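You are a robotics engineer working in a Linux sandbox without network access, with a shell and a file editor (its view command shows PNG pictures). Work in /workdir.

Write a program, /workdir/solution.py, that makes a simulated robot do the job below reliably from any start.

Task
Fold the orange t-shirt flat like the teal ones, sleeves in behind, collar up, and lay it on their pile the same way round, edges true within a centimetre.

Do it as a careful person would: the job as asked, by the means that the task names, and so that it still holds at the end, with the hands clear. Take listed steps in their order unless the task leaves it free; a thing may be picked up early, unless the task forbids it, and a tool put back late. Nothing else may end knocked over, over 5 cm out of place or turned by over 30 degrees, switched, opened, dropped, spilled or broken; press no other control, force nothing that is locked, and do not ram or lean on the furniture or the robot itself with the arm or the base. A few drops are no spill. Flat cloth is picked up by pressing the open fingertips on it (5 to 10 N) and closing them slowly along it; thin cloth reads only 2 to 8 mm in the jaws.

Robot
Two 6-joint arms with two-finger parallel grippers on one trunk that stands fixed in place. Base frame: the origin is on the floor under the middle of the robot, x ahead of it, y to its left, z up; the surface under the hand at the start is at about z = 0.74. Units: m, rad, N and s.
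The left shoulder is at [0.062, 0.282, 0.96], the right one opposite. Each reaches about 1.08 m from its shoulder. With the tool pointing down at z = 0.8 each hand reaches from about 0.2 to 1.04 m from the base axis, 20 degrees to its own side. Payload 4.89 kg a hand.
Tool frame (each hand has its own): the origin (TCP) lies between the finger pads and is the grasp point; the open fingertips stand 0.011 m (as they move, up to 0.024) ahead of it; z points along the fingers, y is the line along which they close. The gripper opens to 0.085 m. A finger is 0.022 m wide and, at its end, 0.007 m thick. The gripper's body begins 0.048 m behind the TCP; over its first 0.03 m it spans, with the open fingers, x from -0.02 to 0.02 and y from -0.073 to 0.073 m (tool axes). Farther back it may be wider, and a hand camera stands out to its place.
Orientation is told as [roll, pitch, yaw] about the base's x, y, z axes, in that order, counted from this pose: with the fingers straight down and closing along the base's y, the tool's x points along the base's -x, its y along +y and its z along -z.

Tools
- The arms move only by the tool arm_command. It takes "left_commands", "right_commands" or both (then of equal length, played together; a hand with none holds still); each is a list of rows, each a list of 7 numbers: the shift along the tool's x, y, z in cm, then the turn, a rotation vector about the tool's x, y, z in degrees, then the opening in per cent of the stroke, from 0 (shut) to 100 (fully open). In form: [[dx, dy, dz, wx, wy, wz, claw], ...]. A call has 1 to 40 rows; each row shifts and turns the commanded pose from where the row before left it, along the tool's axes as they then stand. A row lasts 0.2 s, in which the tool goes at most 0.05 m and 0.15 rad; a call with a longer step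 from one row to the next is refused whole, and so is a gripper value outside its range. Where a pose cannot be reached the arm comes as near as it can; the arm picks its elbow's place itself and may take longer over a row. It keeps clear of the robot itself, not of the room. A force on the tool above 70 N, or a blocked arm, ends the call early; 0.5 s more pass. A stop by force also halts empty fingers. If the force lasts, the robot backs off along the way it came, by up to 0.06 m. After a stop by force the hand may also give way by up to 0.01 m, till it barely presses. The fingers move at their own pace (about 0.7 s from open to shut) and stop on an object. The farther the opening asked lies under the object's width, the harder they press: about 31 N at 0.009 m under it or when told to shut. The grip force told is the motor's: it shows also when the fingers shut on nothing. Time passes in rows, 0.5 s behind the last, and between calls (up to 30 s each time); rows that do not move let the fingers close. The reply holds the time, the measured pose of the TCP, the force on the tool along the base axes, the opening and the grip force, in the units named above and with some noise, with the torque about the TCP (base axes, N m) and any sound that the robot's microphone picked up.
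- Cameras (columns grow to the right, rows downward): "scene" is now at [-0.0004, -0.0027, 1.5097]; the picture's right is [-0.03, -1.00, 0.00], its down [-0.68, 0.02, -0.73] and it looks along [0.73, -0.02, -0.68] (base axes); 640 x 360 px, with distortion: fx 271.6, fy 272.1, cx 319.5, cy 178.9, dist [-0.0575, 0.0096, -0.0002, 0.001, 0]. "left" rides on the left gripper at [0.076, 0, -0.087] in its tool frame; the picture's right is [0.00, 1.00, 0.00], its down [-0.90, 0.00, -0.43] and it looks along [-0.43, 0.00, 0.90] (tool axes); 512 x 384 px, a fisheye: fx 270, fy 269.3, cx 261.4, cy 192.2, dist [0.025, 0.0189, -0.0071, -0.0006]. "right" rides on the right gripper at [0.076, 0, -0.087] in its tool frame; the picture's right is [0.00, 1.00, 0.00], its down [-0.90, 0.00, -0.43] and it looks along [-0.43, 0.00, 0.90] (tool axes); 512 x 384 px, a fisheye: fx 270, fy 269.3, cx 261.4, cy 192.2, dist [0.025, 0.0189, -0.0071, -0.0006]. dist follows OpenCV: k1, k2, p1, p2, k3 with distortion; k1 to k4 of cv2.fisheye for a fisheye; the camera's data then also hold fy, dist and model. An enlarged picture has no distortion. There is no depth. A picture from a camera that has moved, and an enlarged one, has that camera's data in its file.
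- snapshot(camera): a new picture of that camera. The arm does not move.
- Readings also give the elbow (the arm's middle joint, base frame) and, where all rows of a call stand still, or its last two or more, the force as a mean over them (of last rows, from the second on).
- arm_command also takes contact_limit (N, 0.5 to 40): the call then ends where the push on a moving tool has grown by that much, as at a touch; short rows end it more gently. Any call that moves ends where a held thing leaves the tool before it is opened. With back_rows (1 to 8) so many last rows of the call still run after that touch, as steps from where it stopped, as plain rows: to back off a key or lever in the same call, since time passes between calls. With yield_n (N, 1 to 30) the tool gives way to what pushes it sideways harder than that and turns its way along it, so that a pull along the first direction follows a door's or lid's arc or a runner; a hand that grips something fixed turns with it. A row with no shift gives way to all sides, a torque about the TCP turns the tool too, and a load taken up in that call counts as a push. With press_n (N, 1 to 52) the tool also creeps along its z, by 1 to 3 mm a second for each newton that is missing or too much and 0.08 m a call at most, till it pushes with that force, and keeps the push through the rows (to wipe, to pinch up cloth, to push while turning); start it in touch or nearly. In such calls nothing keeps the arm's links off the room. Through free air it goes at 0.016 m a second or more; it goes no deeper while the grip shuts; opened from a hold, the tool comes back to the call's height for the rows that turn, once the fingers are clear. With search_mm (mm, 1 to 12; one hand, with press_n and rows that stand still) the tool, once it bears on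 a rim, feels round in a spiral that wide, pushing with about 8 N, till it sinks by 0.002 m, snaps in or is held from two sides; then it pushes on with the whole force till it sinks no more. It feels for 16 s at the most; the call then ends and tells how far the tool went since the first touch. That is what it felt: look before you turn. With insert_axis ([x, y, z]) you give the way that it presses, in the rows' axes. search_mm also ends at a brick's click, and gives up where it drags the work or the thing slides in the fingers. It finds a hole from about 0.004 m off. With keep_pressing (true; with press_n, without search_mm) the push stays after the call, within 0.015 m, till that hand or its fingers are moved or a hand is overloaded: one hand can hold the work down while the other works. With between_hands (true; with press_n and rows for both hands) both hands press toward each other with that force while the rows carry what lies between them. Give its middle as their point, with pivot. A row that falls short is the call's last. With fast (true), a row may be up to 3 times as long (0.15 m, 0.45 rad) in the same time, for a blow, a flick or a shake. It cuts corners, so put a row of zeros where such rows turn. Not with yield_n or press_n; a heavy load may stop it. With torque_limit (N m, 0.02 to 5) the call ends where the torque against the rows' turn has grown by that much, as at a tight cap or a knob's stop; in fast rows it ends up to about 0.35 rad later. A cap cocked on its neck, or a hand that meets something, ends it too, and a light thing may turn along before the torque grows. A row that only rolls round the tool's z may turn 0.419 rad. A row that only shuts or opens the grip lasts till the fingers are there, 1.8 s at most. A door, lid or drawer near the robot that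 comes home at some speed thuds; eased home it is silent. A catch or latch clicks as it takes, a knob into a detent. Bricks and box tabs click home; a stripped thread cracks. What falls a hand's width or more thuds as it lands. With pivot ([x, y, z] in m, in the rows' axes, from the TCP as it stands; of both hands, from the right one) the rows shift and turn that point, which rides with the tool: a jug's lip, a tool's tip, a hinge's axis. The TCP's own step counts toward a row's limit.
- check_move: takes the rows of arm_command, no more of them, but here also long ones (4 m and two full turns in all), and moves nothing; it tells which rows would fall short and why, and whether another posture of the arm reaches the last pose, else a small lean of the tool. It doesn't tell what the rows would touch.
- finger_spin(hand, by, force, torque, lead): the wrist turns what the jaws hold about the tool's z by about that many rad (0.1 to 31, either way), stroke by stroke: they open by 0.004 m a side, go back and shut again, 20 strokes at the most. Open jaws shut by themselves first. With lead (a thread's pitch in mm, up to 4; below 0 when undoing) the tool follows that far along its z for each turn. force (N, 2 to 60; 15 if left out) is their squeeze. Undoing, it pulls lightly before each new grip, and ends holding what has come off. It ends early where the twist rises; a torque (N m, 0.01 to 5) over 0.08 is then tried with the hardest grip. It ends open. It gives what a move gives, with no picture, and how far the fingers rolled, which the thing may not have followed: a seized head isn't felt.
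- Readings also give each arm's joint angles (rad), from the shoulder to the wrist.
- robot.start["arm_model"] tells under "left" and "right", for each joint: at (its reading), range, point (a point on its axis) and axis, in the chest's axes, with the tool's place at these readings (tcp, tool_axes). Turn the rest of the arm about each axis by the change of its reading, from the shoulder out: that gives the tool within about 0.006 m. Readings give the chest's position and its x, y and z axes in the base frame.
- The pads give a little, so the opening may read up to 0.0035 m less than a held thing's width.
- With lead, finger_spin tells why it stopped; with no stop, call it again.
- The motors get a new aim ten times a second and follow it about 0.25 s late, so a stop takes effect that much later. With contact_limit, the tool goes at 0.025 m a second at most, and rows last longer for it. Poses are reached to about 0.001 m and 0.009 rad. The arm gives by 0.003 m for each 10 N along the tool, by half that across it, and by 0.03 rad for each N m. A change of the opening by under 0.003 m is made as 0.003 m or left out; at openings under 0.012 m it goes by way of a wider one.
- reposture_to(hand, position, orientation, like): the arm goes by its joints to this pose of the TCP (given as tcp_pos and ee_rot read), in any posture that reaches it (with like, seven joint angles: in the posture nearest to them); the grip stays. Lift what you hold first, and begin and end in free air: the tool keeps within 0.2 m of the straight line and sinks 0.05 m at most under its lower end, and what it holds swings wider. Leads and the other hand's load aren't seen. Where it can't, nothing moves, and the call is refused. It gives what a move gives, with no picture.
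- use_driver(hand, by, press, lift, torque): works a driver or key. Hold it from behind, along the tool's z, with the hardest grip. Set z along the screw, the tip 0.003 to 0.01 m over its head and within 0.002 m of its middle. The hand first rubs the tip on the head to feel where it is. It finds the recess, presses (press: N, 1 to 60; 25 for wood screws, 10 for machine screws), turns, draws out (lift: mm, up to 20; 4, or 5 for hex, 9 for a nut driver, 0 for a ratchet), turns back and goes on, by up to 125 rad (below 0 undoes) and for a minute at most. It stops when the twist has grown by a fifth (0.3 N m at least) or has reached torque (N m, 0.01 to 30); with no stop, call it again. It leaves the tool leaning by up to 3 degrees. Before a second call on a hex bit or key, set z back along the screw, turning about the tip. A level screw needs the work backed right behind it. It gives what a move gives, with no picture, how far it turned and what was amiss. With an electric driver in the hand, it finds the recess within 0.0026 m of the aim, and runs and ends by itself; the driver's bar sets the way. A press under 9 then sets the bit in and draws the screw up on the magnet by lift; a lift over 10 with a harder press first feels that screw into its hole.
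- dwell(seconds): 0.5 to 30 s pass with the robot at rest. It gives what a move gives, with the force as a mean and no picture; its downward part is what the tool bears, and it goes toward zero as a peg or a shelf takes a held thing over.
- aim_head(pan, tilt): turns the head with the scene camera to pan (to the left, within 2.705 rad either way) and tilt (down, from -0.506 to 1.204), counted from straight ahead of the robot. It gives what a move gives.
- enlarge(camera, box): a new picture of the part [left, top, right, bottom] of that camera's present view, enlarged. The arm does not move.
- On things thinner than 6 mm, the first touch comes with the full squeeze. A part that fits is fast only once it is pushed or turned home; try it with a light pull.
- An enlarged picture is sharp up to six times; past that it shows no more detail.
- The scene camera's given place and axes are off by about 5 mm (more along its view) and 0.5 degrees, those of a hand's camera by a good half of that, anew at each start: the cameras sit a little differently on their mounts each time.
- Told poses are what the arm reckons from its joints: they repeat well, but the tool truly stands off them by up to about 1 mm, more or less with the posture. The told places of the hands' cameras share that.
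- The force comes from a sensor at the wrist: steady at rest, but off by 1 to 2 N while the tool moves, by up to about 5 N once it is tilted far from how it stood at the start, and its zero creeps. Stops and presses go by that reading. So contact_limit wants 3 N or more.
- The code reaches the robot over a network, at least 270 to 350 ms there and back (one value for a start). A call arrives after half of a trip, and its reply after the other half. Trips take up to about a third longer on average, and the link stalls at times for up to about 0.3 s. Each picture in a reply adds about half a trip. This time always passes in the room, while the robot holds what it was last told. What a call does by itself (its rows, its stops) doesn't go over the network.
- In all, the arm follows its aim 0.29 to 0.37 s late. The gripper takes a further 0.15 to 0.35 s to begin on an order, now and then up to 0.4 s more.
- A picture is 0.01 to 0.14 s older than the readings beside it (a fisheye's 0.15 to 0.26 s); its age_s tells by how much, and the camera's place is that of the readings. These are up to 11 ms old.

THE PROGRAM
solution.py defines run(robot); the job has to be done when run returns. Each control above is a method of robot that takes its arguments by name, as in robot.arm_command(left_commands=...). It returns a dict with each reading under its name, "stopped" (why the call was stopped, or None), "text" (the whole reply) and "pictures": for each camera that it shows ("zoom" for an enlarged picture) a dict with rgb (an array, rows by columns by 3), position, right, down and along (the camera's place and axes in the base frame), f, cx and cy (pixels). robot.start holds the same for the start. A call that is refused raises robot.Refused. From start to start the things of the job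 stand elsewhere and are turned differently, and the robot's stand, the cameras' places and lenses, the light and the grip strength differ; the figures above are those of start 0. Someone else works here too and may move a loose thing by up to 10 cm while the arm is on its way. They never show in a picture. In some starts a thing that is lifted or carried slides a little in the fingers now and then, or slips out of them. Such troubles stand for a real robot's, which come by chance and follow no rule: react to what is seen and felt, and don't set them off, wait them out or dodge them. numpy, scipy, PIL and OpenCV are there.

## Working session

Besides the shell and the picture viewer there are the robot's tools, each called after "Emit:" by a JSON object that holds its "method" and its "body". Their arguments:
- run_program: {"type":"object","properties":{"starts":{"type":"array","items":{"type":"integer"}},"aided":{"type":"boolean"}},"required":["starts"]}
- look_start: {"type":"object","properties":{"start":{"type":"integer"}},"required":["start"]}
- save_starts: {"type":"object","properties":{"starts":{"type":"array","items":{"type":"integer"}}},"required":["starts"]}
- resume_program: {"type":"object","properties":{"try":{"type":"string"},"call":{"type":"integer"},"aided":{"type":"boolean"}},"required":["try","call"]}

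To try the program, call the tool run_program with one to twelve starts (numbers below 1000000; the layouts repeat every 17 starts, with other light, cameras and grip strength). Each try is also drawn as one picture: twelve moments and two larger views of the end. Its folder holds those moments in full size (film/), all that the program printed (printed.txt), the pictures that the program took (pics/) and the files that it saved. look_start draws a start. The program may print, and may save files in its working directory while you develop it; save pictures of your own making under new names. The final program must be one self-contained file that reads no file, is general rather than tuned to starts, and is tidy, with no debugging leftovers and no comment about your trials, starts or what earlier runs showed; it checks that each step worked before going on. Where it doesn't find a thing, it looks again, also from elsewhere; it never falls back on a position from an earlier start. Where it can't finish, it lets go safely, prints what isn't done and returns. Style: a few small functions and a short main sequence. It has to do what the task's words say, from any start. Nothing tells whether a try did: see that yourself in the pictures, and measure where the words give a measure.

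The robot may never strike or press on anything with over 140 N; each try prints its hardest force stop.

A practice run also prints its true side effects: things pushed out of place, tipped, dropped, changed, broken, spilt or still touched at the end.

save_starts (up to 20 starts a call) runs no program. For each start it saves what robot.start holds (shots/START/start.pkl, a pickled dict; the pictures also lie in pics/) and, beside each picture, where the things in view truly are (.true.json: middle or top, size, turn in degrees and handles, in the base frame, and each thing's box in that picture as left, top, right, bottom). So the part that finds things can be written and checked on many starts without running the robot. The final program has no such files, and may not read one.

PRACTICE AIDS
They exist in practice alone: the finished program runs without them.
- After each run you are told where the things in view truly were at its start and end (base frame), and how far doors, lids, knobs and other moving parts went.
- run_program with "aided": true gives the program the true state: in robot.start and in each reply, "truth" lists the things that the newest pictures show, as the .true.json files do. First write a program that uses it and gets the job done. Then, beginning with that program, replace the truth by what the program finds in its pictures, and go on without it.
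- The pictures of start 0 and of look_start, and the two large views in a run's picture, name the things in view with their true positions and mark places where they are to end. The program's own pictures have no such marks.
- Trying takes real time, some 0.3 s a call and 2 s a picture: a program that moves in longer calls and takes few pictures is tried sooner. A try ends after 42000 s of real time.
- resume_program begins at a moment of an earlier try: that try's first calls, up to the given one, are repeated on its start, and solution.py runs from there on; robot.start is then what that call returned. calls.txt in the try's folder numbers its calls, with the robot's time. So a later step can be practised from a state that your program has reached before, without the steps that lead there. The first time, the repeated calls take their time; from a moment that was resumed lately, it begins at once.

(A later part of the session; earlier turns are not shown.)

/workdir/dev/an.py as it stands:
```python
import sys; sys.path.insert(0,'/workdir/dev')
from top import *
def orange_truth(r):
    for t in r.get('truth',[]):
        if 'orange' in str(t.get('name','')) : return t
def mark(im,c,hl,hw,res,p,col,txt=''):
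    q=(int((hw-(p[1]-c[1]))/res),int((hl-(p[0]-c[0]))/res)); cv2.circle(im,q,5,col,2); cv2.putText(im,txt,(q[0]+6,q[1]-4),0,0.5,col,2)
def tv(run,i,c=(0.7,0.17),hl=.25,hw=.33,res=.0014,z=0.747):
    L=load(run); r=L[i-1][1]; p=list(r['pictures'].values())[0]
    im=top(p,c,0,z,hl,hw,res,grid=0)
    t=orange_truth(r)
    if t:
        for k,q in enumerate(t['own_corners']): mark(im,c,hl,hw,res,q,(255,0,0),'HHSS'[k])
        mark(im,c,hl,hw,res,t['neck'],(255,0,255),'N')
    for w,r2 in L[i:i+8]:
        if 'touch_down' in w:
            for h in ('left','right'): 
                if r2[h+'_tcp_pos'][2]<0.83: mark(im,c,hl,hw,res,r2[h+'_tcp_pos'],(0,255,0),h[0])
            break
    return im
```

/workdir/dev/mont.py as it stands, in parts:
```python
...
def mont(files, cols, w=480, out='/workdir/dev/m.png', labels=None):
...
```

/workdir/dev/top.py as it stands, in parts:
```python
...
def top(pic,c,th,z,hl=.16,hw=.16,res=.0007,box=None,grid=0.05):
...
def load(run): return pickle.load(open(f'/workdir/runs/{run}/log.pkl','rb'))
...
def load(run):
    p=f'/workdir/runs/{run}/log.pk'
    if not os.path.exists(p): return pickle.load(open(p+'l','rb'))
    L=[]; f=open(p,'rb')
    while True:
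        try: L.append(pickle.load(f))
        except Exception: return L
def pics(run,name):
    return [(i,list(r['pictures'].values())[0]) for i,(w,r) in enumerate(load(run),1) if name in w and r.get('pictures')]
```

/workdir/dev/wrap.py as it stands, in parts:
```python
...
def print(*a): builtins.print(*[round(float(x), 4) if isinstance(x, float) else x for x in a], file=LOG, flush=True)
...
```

View /workdir/dev/m.png

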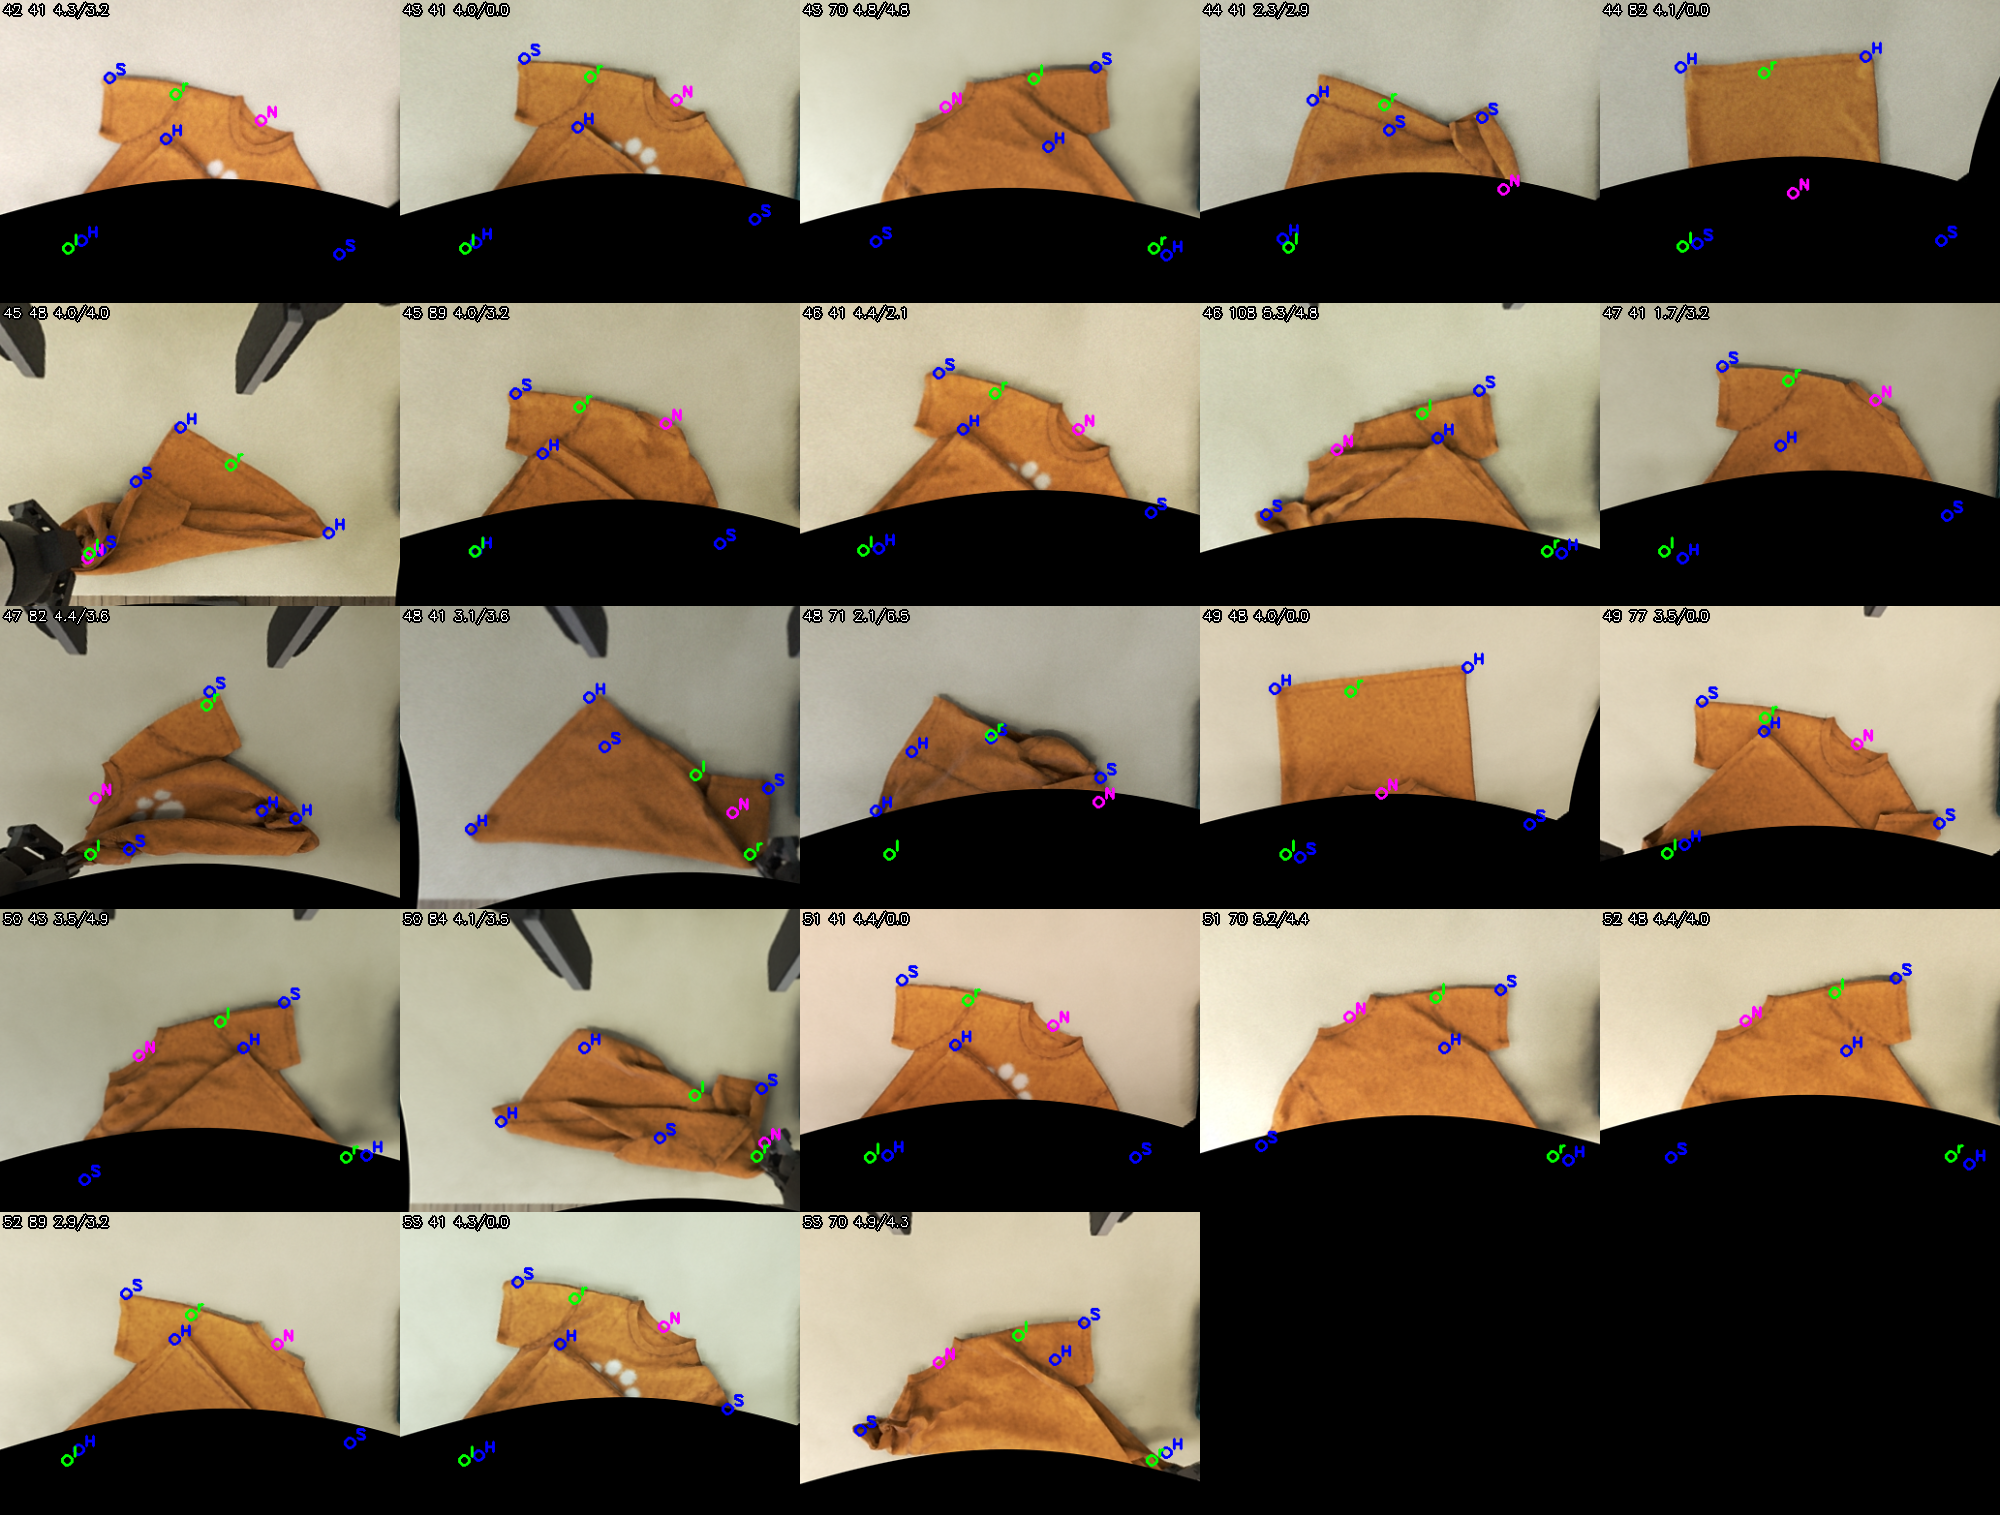

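```bash
cd /workdir; for r in 020 022; do for d in runs/${r}_*; do grep -E 'take_shoulder/pinch' $d/log.txt | awk 'NR%2==0' | cut -c1-150 | sed "s/^/${d:14} /"; done; done; sed -n '/^def take_shoulder/,/^def lay_flat/p;/^def pose/,/^def span/p;/^def hold_opp/,/^def take_sh/p' dev/main020.py
```

```text
17 [30] arm_ take_shoulder/pinch w5000 t=96.1 r:[0.75, 0.1679, 0.7661][0.016, -0.013, -0.12] F[-1.0, -0.5, 7.4] 4.1 
18 [30] arm_ take_shoulder/pinch w5208 t=98.6 r:[0.7294, 0.1432, 0.7665][0.001, 0.0, -0.107] F[-0.5, 1.9, 8.0] 4.8 
19 [30] arm_ take_shoulder/pinch w5093 t=94.5 r:[0.7269, 0.2141, 0.7679][0.061, -0.056, -0.093] F[-0.9, -0.5, 7.0] 4.0 
21 [30] arm_ take_shoulder/pinch w4785 t=94.2 r:[0.7858, 0.192, 0.7678][0.161, -0.126, -0.187] F[-1.5, -1.1, 6.9] 2.3 
22 [30] arm_ take_shoulder/pinch w4499 t=94.0 r:[0.7351, 0.1959, 0.7667][0.021, -0.042, 0.309] F[-0.8, 0.0, 6.9] 4.4 
24 [30] arm_ take_shoulder/pinch w5342 t=99.4 r:[0.7613, 0.1704, 0.7666][0.049, -0.046, -0.199] F[-0.3, -0.7, 6.8] 3.9 
27 [30] arm_ take_shoulder/pinch w4373 t=91.4 r:[0.7368, 0.1856, 0.7652][0.016, -0.023, -0.124] F[0.5, -1.2, 6.3] 3.9 
29 [30] arm_ take_shoulder/pinch w4947 t=99.9 r:[0.7743, 0.1593, 0.7671][0.066, -0.043, -0.236] F[-0.3, -1.5, 6.9] 4.1 
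33 [30] arm_ take_shoulder/pinch w5029 t=98.3 r:[0.777, 0.1722, 0.7668][0.1, -0.073, -0.236] F[-1.5, -1.3, 7.5] 3.6 
42 [44] arm_ take_shoulder/pinch w3035 t=126.0 r:[0.7755, 0.21, 0.768][0.153, -0.162, -0.045] F[-0.6, -0.1, 6.9] 3.2 
43 [44] arm_ take_shoulder/pinch w2723 t=123.3 r:[0.8043, 0.1866, 0.7672][0.166, -0.18, -0.067] F[0.1, -1.9, 5.8] 0.0 
43 [73] arm_ take_shoulder/pinch w5148 t=211.3 l:[0.7982, 0.1134, 0.7666][0.0, -0.002, 0.035] F[0.7, 0.5, 7.0] 4.8 
44 [44] arm_ take_shoulder/pinch w2606 t=121.7 r:[0.7566, 0.1958, 0.7669][0.108, -0.063, -0.325] F[-0.9, -0.9, 6.6] 2.9 
44 [85] arm_ take_shoulder/pinch w5453 t=241.2 r:[0.8126, 0.2306, 0.7674][0.25, -0.326, 0.049] F[-1.4, -0.4, 6.4] 0.0 
45 [51] arm_ take_shoulder/pinch w3968 t=141.4 r:[0.6625, 0.1192, 0.7664][0.0, -0.009, -0.49] F[-0.3, -0.3, 7.4] 4.0 
45 [92] arm_ take_shoulder/pinch w7104 t=265.1 r:[0.7586, 0.2027, 0.7671][0.101, -0.103, -0.073] F[0.3, -0.1, 7.2] 3.2 
46 [44] arm_ take_shoulder/pinch w2904 t=123.4 r:[0.7816, 0.1787, 0.7679][0.103, -0.099, -0.127] F[-0.8, -1.7, 6.7] 2.1 
46 [111] arm_ take_shoulder/pinch w7564 t=317.9 l:[0.748, 0.1331, 0.7664][-0.004, -0.004, 0.143] F[-1.2, 0.1, 8.1] 5.3 
47 [44] arm_ take_shoulder/pinch w3542 t=138.4 r:[0.8022, 0.189, 0.7693][0.157, -0.187, -0.049] F[-0.9, -1.9, 6.6] 3.2 
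47 [85] arm_ take_shoulder/pinch w6406 t=258.3 r:[0.7665, 0.1593, 0.7677][0.005, -0.042, 0.501] F[0.8, -0.3, 7.2] 3.6 
48 [44] arm_ take_shoulder/pinch w3286 t=125.7 l:[0.6513, 0.0111, 0.7676][0.0, -0.004, -0.209] F[-0.6, 1.1, 6.6] 3.1 
48 [74] arm_ take_shoulder/pinch w5442 t=208.5 r:[0.7168, 0.1842, 0.768][0.009, 0.0, -0.457] F[-0.1, -0.2, 7.5] 6.5 
49 [51] arm_ take_shoulder/pinch w3819 t=146.3 r:[0.7917, 0.254, 0.7687][0.255, -0.34, 0.082] F[0.0, -2.1, 6.0] 0.0 
49 [80] arm_ take_shoulder/pinch w6601 t=235.7 r:[0.7462, 0.227, 0.7679][0.129, -0.122, -0.063] F[0.0, -1.7, 5.5] 0.0 
50 [46] arm_ take_shoulder/pinch w3213 t=120.7 l:[0.7429, 0.1363, 0.7667][-0.002, 0.0, 0.12] F[-1.3, 0.9, 6.6] 3.5 
50 [87] arm_ take_shoulder/pinch w5808 t=236.0 l:[0.6223, 0.0132, 0.7679][0.0, -0.003, 0.039] F[0.2, 1.4, 6.7] 4.1 
51 [44] arm_ take_shoulder/pinch w3013 t=124.7 r:[0.78, 0.2229, 0.767][0.192, -0.187, -0.087] F[-0.4, -1.5, 6.0] 0.0 
51 [73] arm_ take_shoulder/pinch w5503 t=214.7 l:[0.7844, 0.1107, 0.7659][-0.005, 0.005, -0.019] F[-0.4, 0.5, 7.0] 5.2 
52 [51] arm_ take_shoulder/pinch w3799 t=159.0 l:[0.7923, 0.1114, 0.7662][-0.002, -0.003, 0.049] F[-1.7, 0.5, 6.9] 4.4 
52 [92] arm_ take_shoulder/pinch w6622 t=280.6 r:[0.7597, 0.1847, 0.7675][0.077, -0.064, -0.149] F[-1.5, -0.4, 6.6] 3.2 
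53 [44] arm_ take_shoulder/pinch w3065 t=127.7 r:[0.7893, 0.2119, 0.7693][0.185, -0.185, -0.089] F[-0.2, -0.2, 5.8] 0.0 
53 [73] arm_ take_shoulder/pinch w5758 t=219.0 l:[0.7265, 0.1389, 0.7664][-0.005, 0.002, 0.051] F[-0.9, -0.5, 6.5] 4.9 
def pose(hand, point, frame, offset=(0, 0, 0)):
    """Fingertips and frame at a point (plus an offset in tool axes), leaning outward as far as reach demands."""
    outward = unit((point - arm_base(hand))[:2])
    for lean in np.arange(0, 1.3, 0.02):
        leaning = tilted(frame, lean * outward)
        tip = point + leaning @ offset
        if within_reach(hand, tip, leaning):
            return {hand: (tip, leaning)}
    raise Trouble(f"the {hand} hand cannot reach {np.round(point, 2)}")


def span(place, gap, ahead, height, lean=0.0, splay=0.0, yaws=(-QUARTER, QUARTER)):
def hold_opposite_corners(arms):
    """End with a hem corner in one hand, the opposite sleeve in the other, and the shirt laid out beyond them."""
    pinch_end(arms, "left", (-0.2, 1), clearance=0.075)
    trail(arms, MIDDLE - 0.15, 0.505, MIDDLE + 0.3, 0.055)
    arms.let_go(["left"])
    pinch_end(arms, "left", (0, -1))
    trail(arms, MIDDLE - 0.23, 0.635, MIDDLE + 0.35, 0.135)
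    pinch_end(arms, "right", (0, -1))
    place, yaws = Place(np.array([0, MIDDLE]), 0), [arms.yaw(hand) for hand in HANDS]
    arms.move(span(place, arms.gap() - 0.04, 0.62, 0.435, yaws=yaws))
    gap = arms.pull_taut(0.06, 4) - 0.01
    require(gap > 0.39, "the hands do not hold opposite corners")
    arms.move(span(place, gap, 0.88, 0.385, yaws=yaws), span(place, gap, 0.56, 0.035, yaws=yaws))


def free_sleeve(points):
    """The side (1 left, -1 right) to which the sleeve beyond the hands points, and its end."""
    side = max((1, -1), key=lambda s: np.max((points - (0, MIDDLE)) @ (1, 0.8 * s)))
    return side, points[np.argmax(points @ (1, 0.8 * side))]


def take_shoulder(arms):
def take_shoulder(arms):
    """Trade the held sleeve for the shoulder above the held hem corner. Returns the hem's side."""
    side, sleeve = free_sleeve(find_shirt(arms))
    hand = HANDS[side > 0]
    arms.let_go([hand])
    arms.move(view(hand, sleeve - (0.05, 0.1 * side), 0.36), claw=100)
    points = GRID[orange(from_above(arms.photo(hand)))[0]]
    require(area(points) > 0.04, "the shirt does not lie open")
    sleeve = points[np.argmax(points @ (1, 0.8 * side))]
    ring = points[np.abs(np.linalg.norm(points - sleeve, axis=1) - 0.115) < 0.003]
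    ring = ring[side * (ring - sleeve)[:, 1] < 0]
    require(len(ring), "the shoulder is not to be seen")
    shoulder = ring[np.argmax(ring[:, 0])]
    yaw = nearest(angle_of(shoulder - sleeve) + QUARTER, 0)
    arms.pinch(pose(hand, over(shoulder - 0.014 * axes(yaw)[0], 0), down(yaw)), press=7)
    return side


def lay_flat(arms, side):
```

```bash
cd /workdir; cat > dev/a2.py <<'EOF'
import sys; sys.path.insert(0,'/workdir/dev')
from an import *
R=sys.argv[1]; name=sys.argv[2]
import glob
ims=[];labs=[]
for d in sorted(glob.glob(f'/workdir/runs/{R}_start*')):
    run=os.path.basename(d); L=load(run)
    for i,p in pics(run,name):
        ims.append(tv(run,i,c=(0.74,0.15),hl=.32,hw=.33,res=.0016)); labs.append(f'{run[9:]} {i}')
mont(ims,int(sys.argv[3]) if len(sys.argv)>3 else 5,400,labels=labs); print(len(ims))
EOF
python3 dev/a2.py 022 'snap fold_sides/fold_line'
```

```text
16
```

View /workdir/dev/m.png

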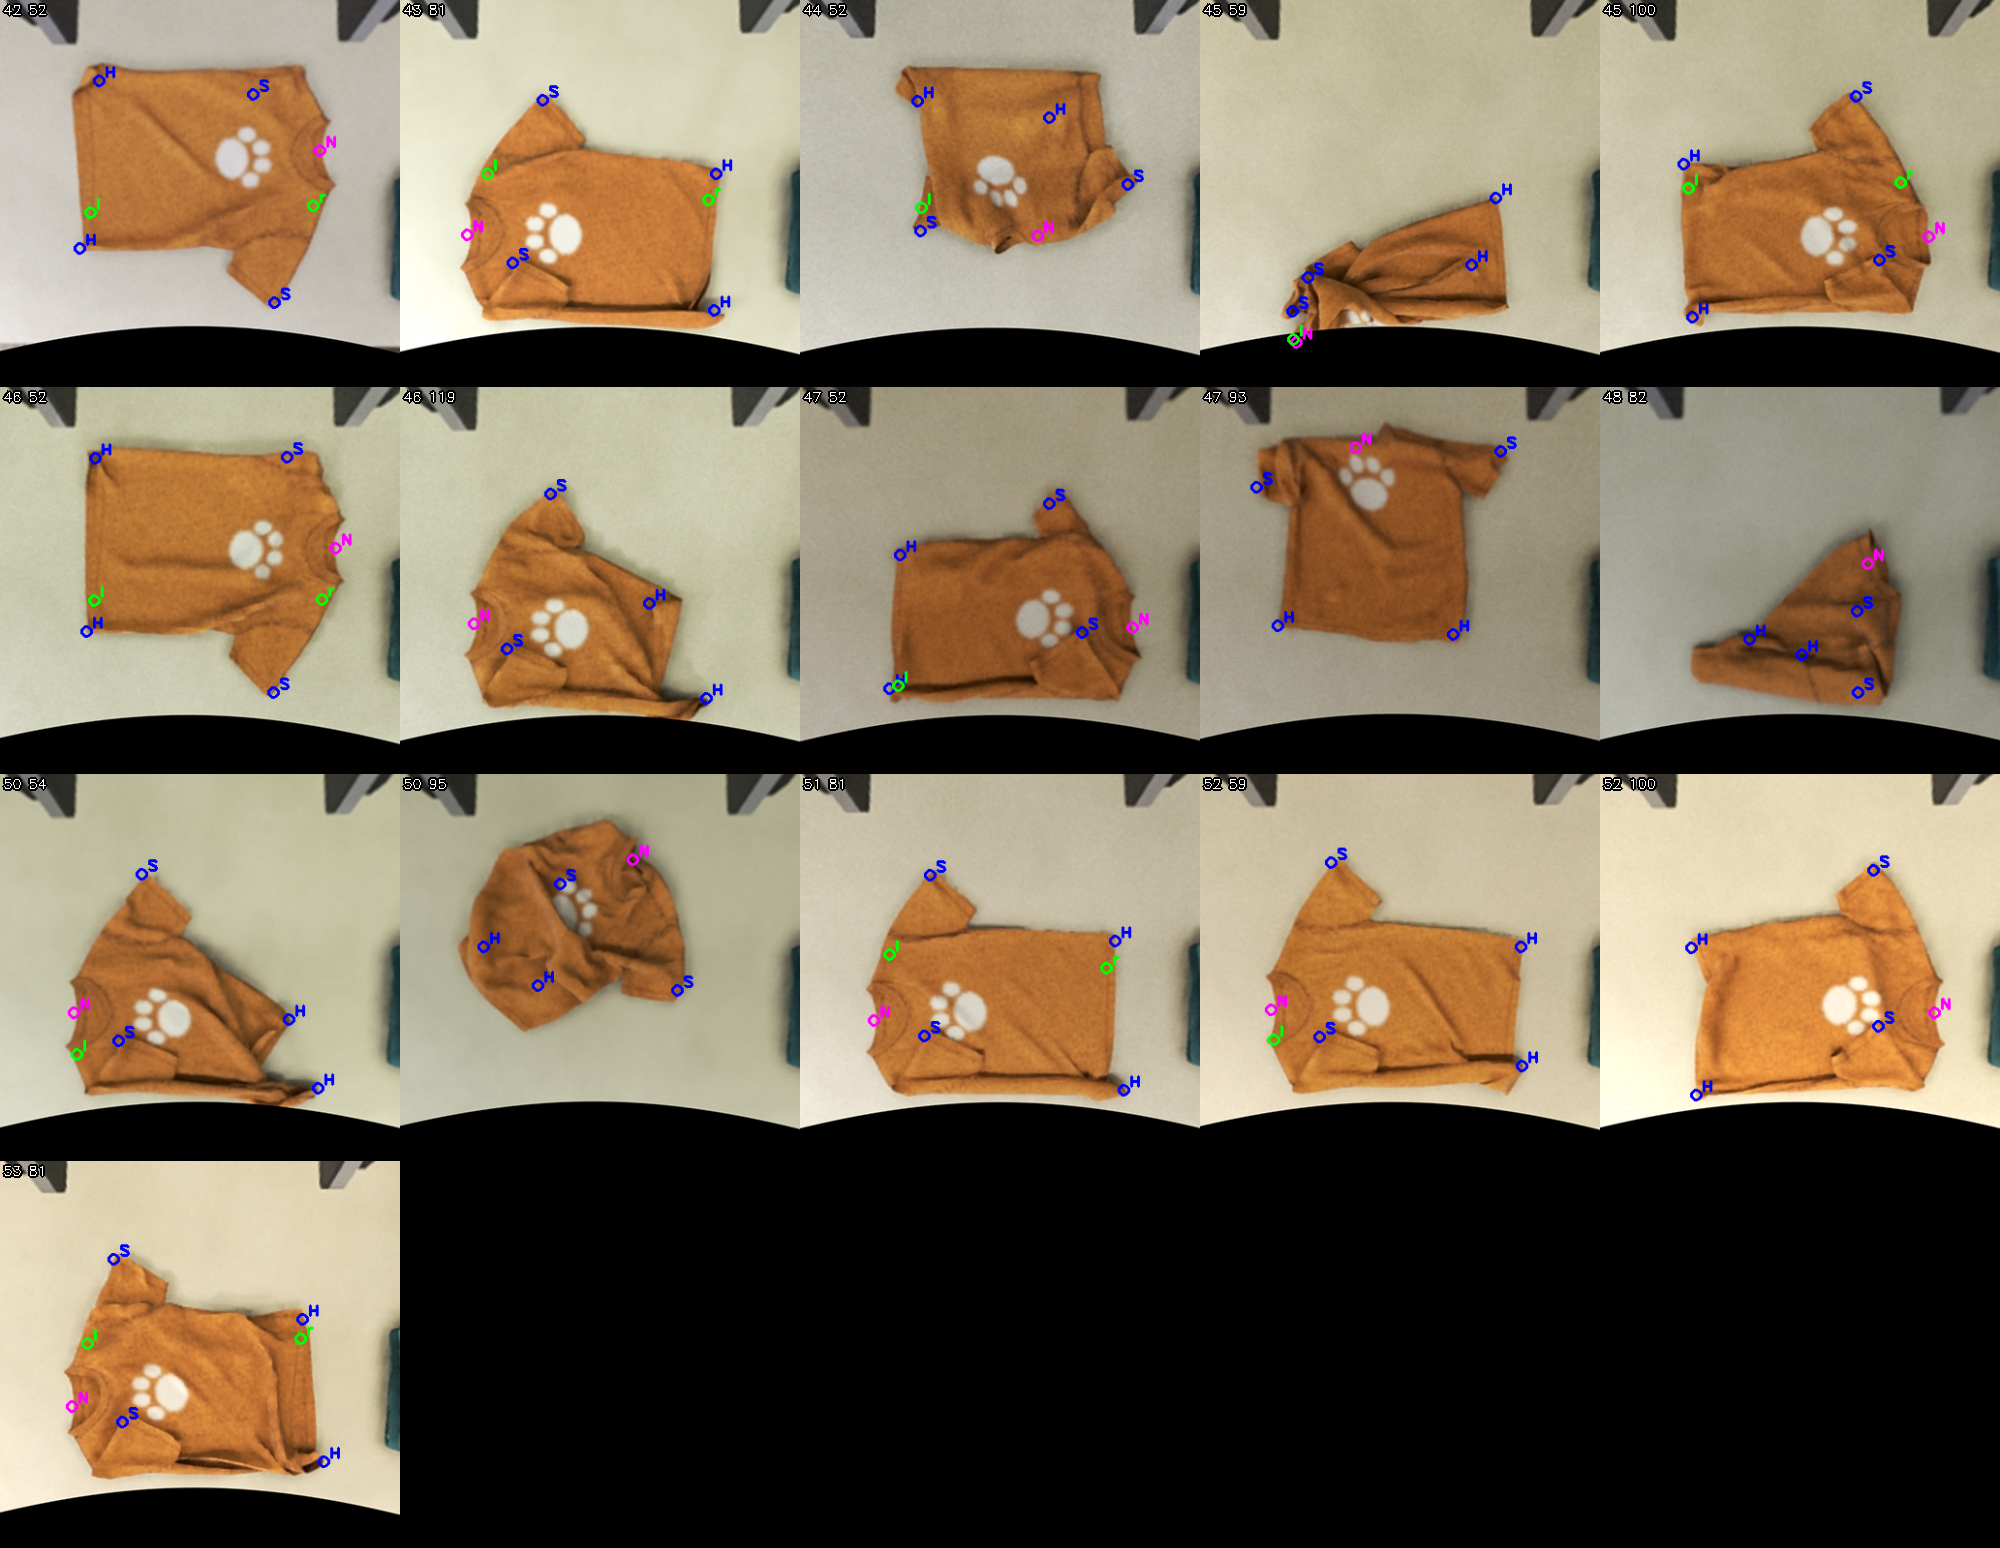

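```bash
cd /workdir; cat > dev/a3.py <<'EOF'
import sys,glob,re; sys.path.insert(0,'/workdir/dev')
from an import *
R=sys.argv[1]
ims=[];labs=[]
for d in sorted(glob.glob(f'/workdir/runs/{R}_start*')):
    run=os.path.basename(d); L=load(run)
    for i,p in pics(run,'measure_strip'):
        ims.append(tv(run,i,c=(0.705,0.15),hl=.25,hw=.25,res=.001)); labs.append(f'{run[9:]} {i}')
for d in sorted(glob.glob(f'/workdir/runs/{R}_start*')):
    run=os.path.basename(d); L=load(run)
    for i,p in pics(run,'check_on_pile'):
        j,q=[x for x in pics(run,'locate/look_down') if x[0]<i][-1]
        ims.append(top(q,(0.68,-0.25),0,0.742+0.032,.15,.15,.0006,box=(.229,.189))); labs.append(f'{run[9:]} {j}')
        ims.append(top(p,(0.68,-0.25),0,0.742+0.05,.15,.15,.0006,box=(.229,.189))); labs.append(f'{run[9:]} {i}')
mont(ims,4,500,labels=labs); print(len(ims))
EOF
python3 dev/a3.py 022
```

```text
14
```

View /workdir/dev/m.png

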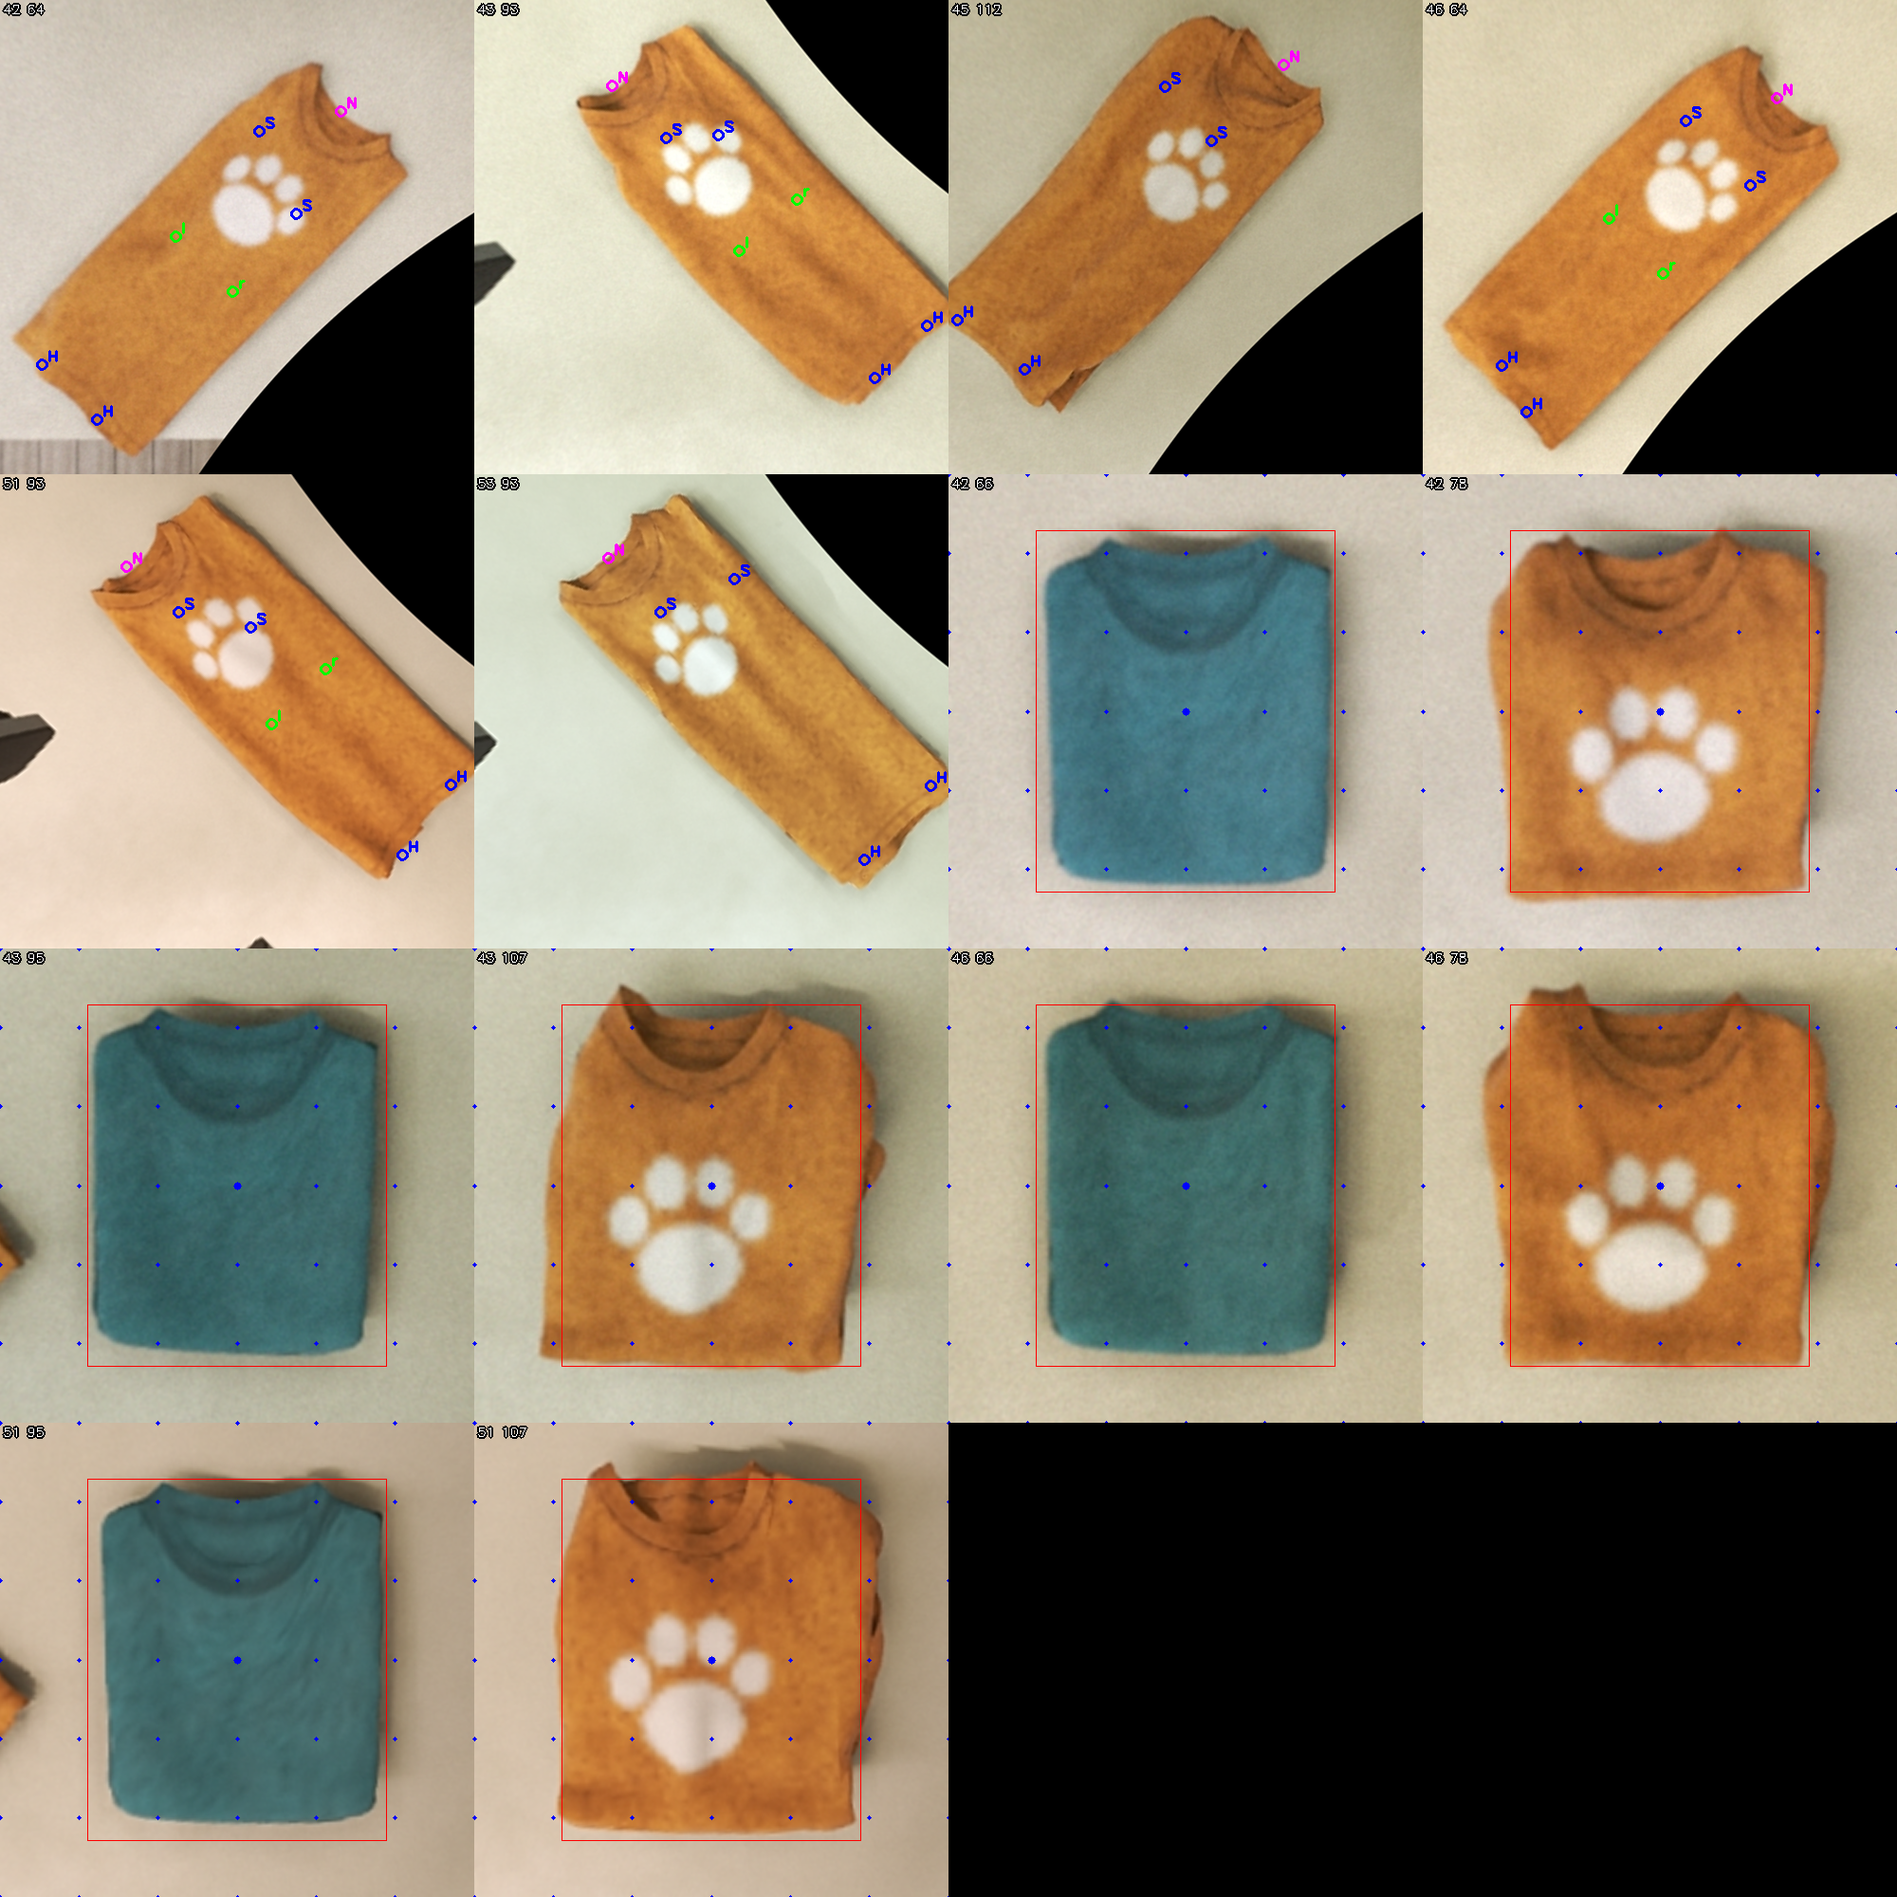

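```bash
cd /workdir; cat > dev/a4.py <<'EOF'
import sys,glob,re; sys.path.insert(0,'/workdir/dev')
from an import *
R=sys.argv[1]
ims=[];labs=[]
for s in sys.argv[2:]:
    run=f'{R}_start{s}'; L=load(run)
    row=[]
    for i,(w,r) in enumerate(L,1):
        if r.get('pictures') and ('pinch_end/search' in w or 'take_shoulder/search' in w):
            row.append((tv(run,i,c=(0.72,0.15),hl=.3,hw=.42,res=.0021),f'{s} {i}'))
            if 'take_sh' in w:
                while len(row)%5: row.append((np.zeros((10,400,3),np.uint8),''))
    ims+=[a for a,b in row]; labs+=[b for a,b in row]
    while len(ims)%5: ims.append(np.zeros((10,400,3),np.uint8)); labs.append('')
mont(ims,5,400,labels=labs); print(len(ims))
EOF
python3 dev/a4.py 022 48 44 45
```

```text
30
```

View /workdir/dev/m.png

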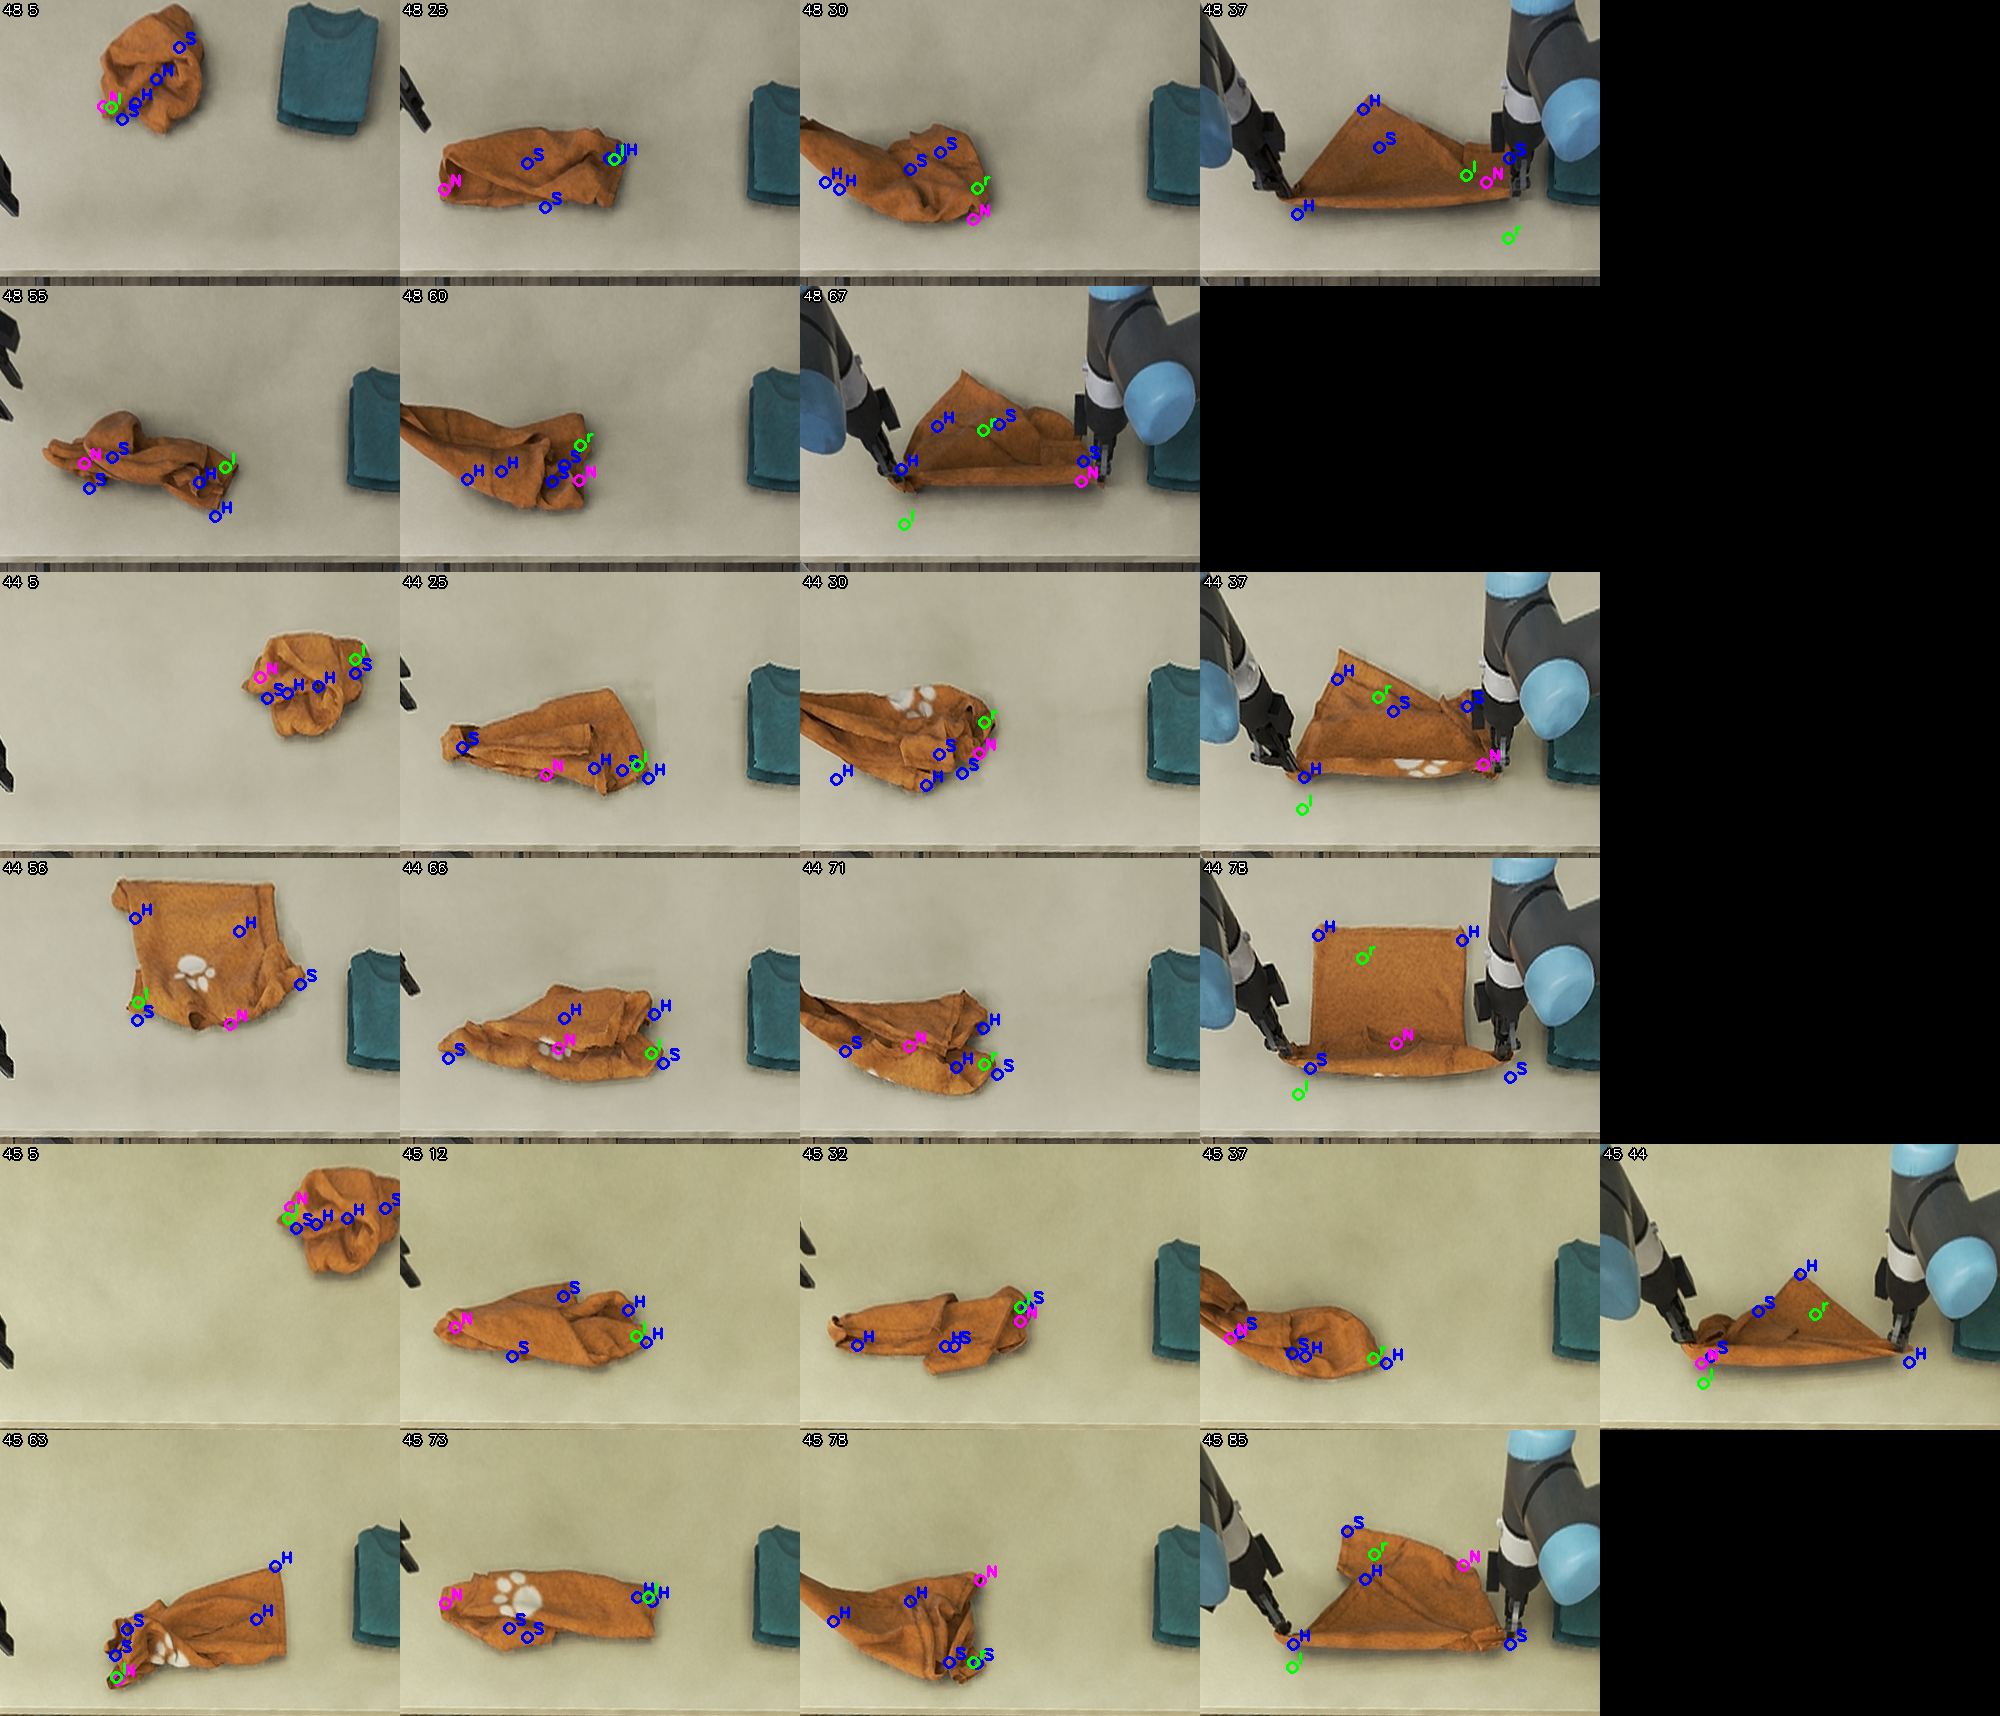

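```bash
cd /workdir; python3 dev/a4.py 022 46 47 49 50
```

```text
40
```

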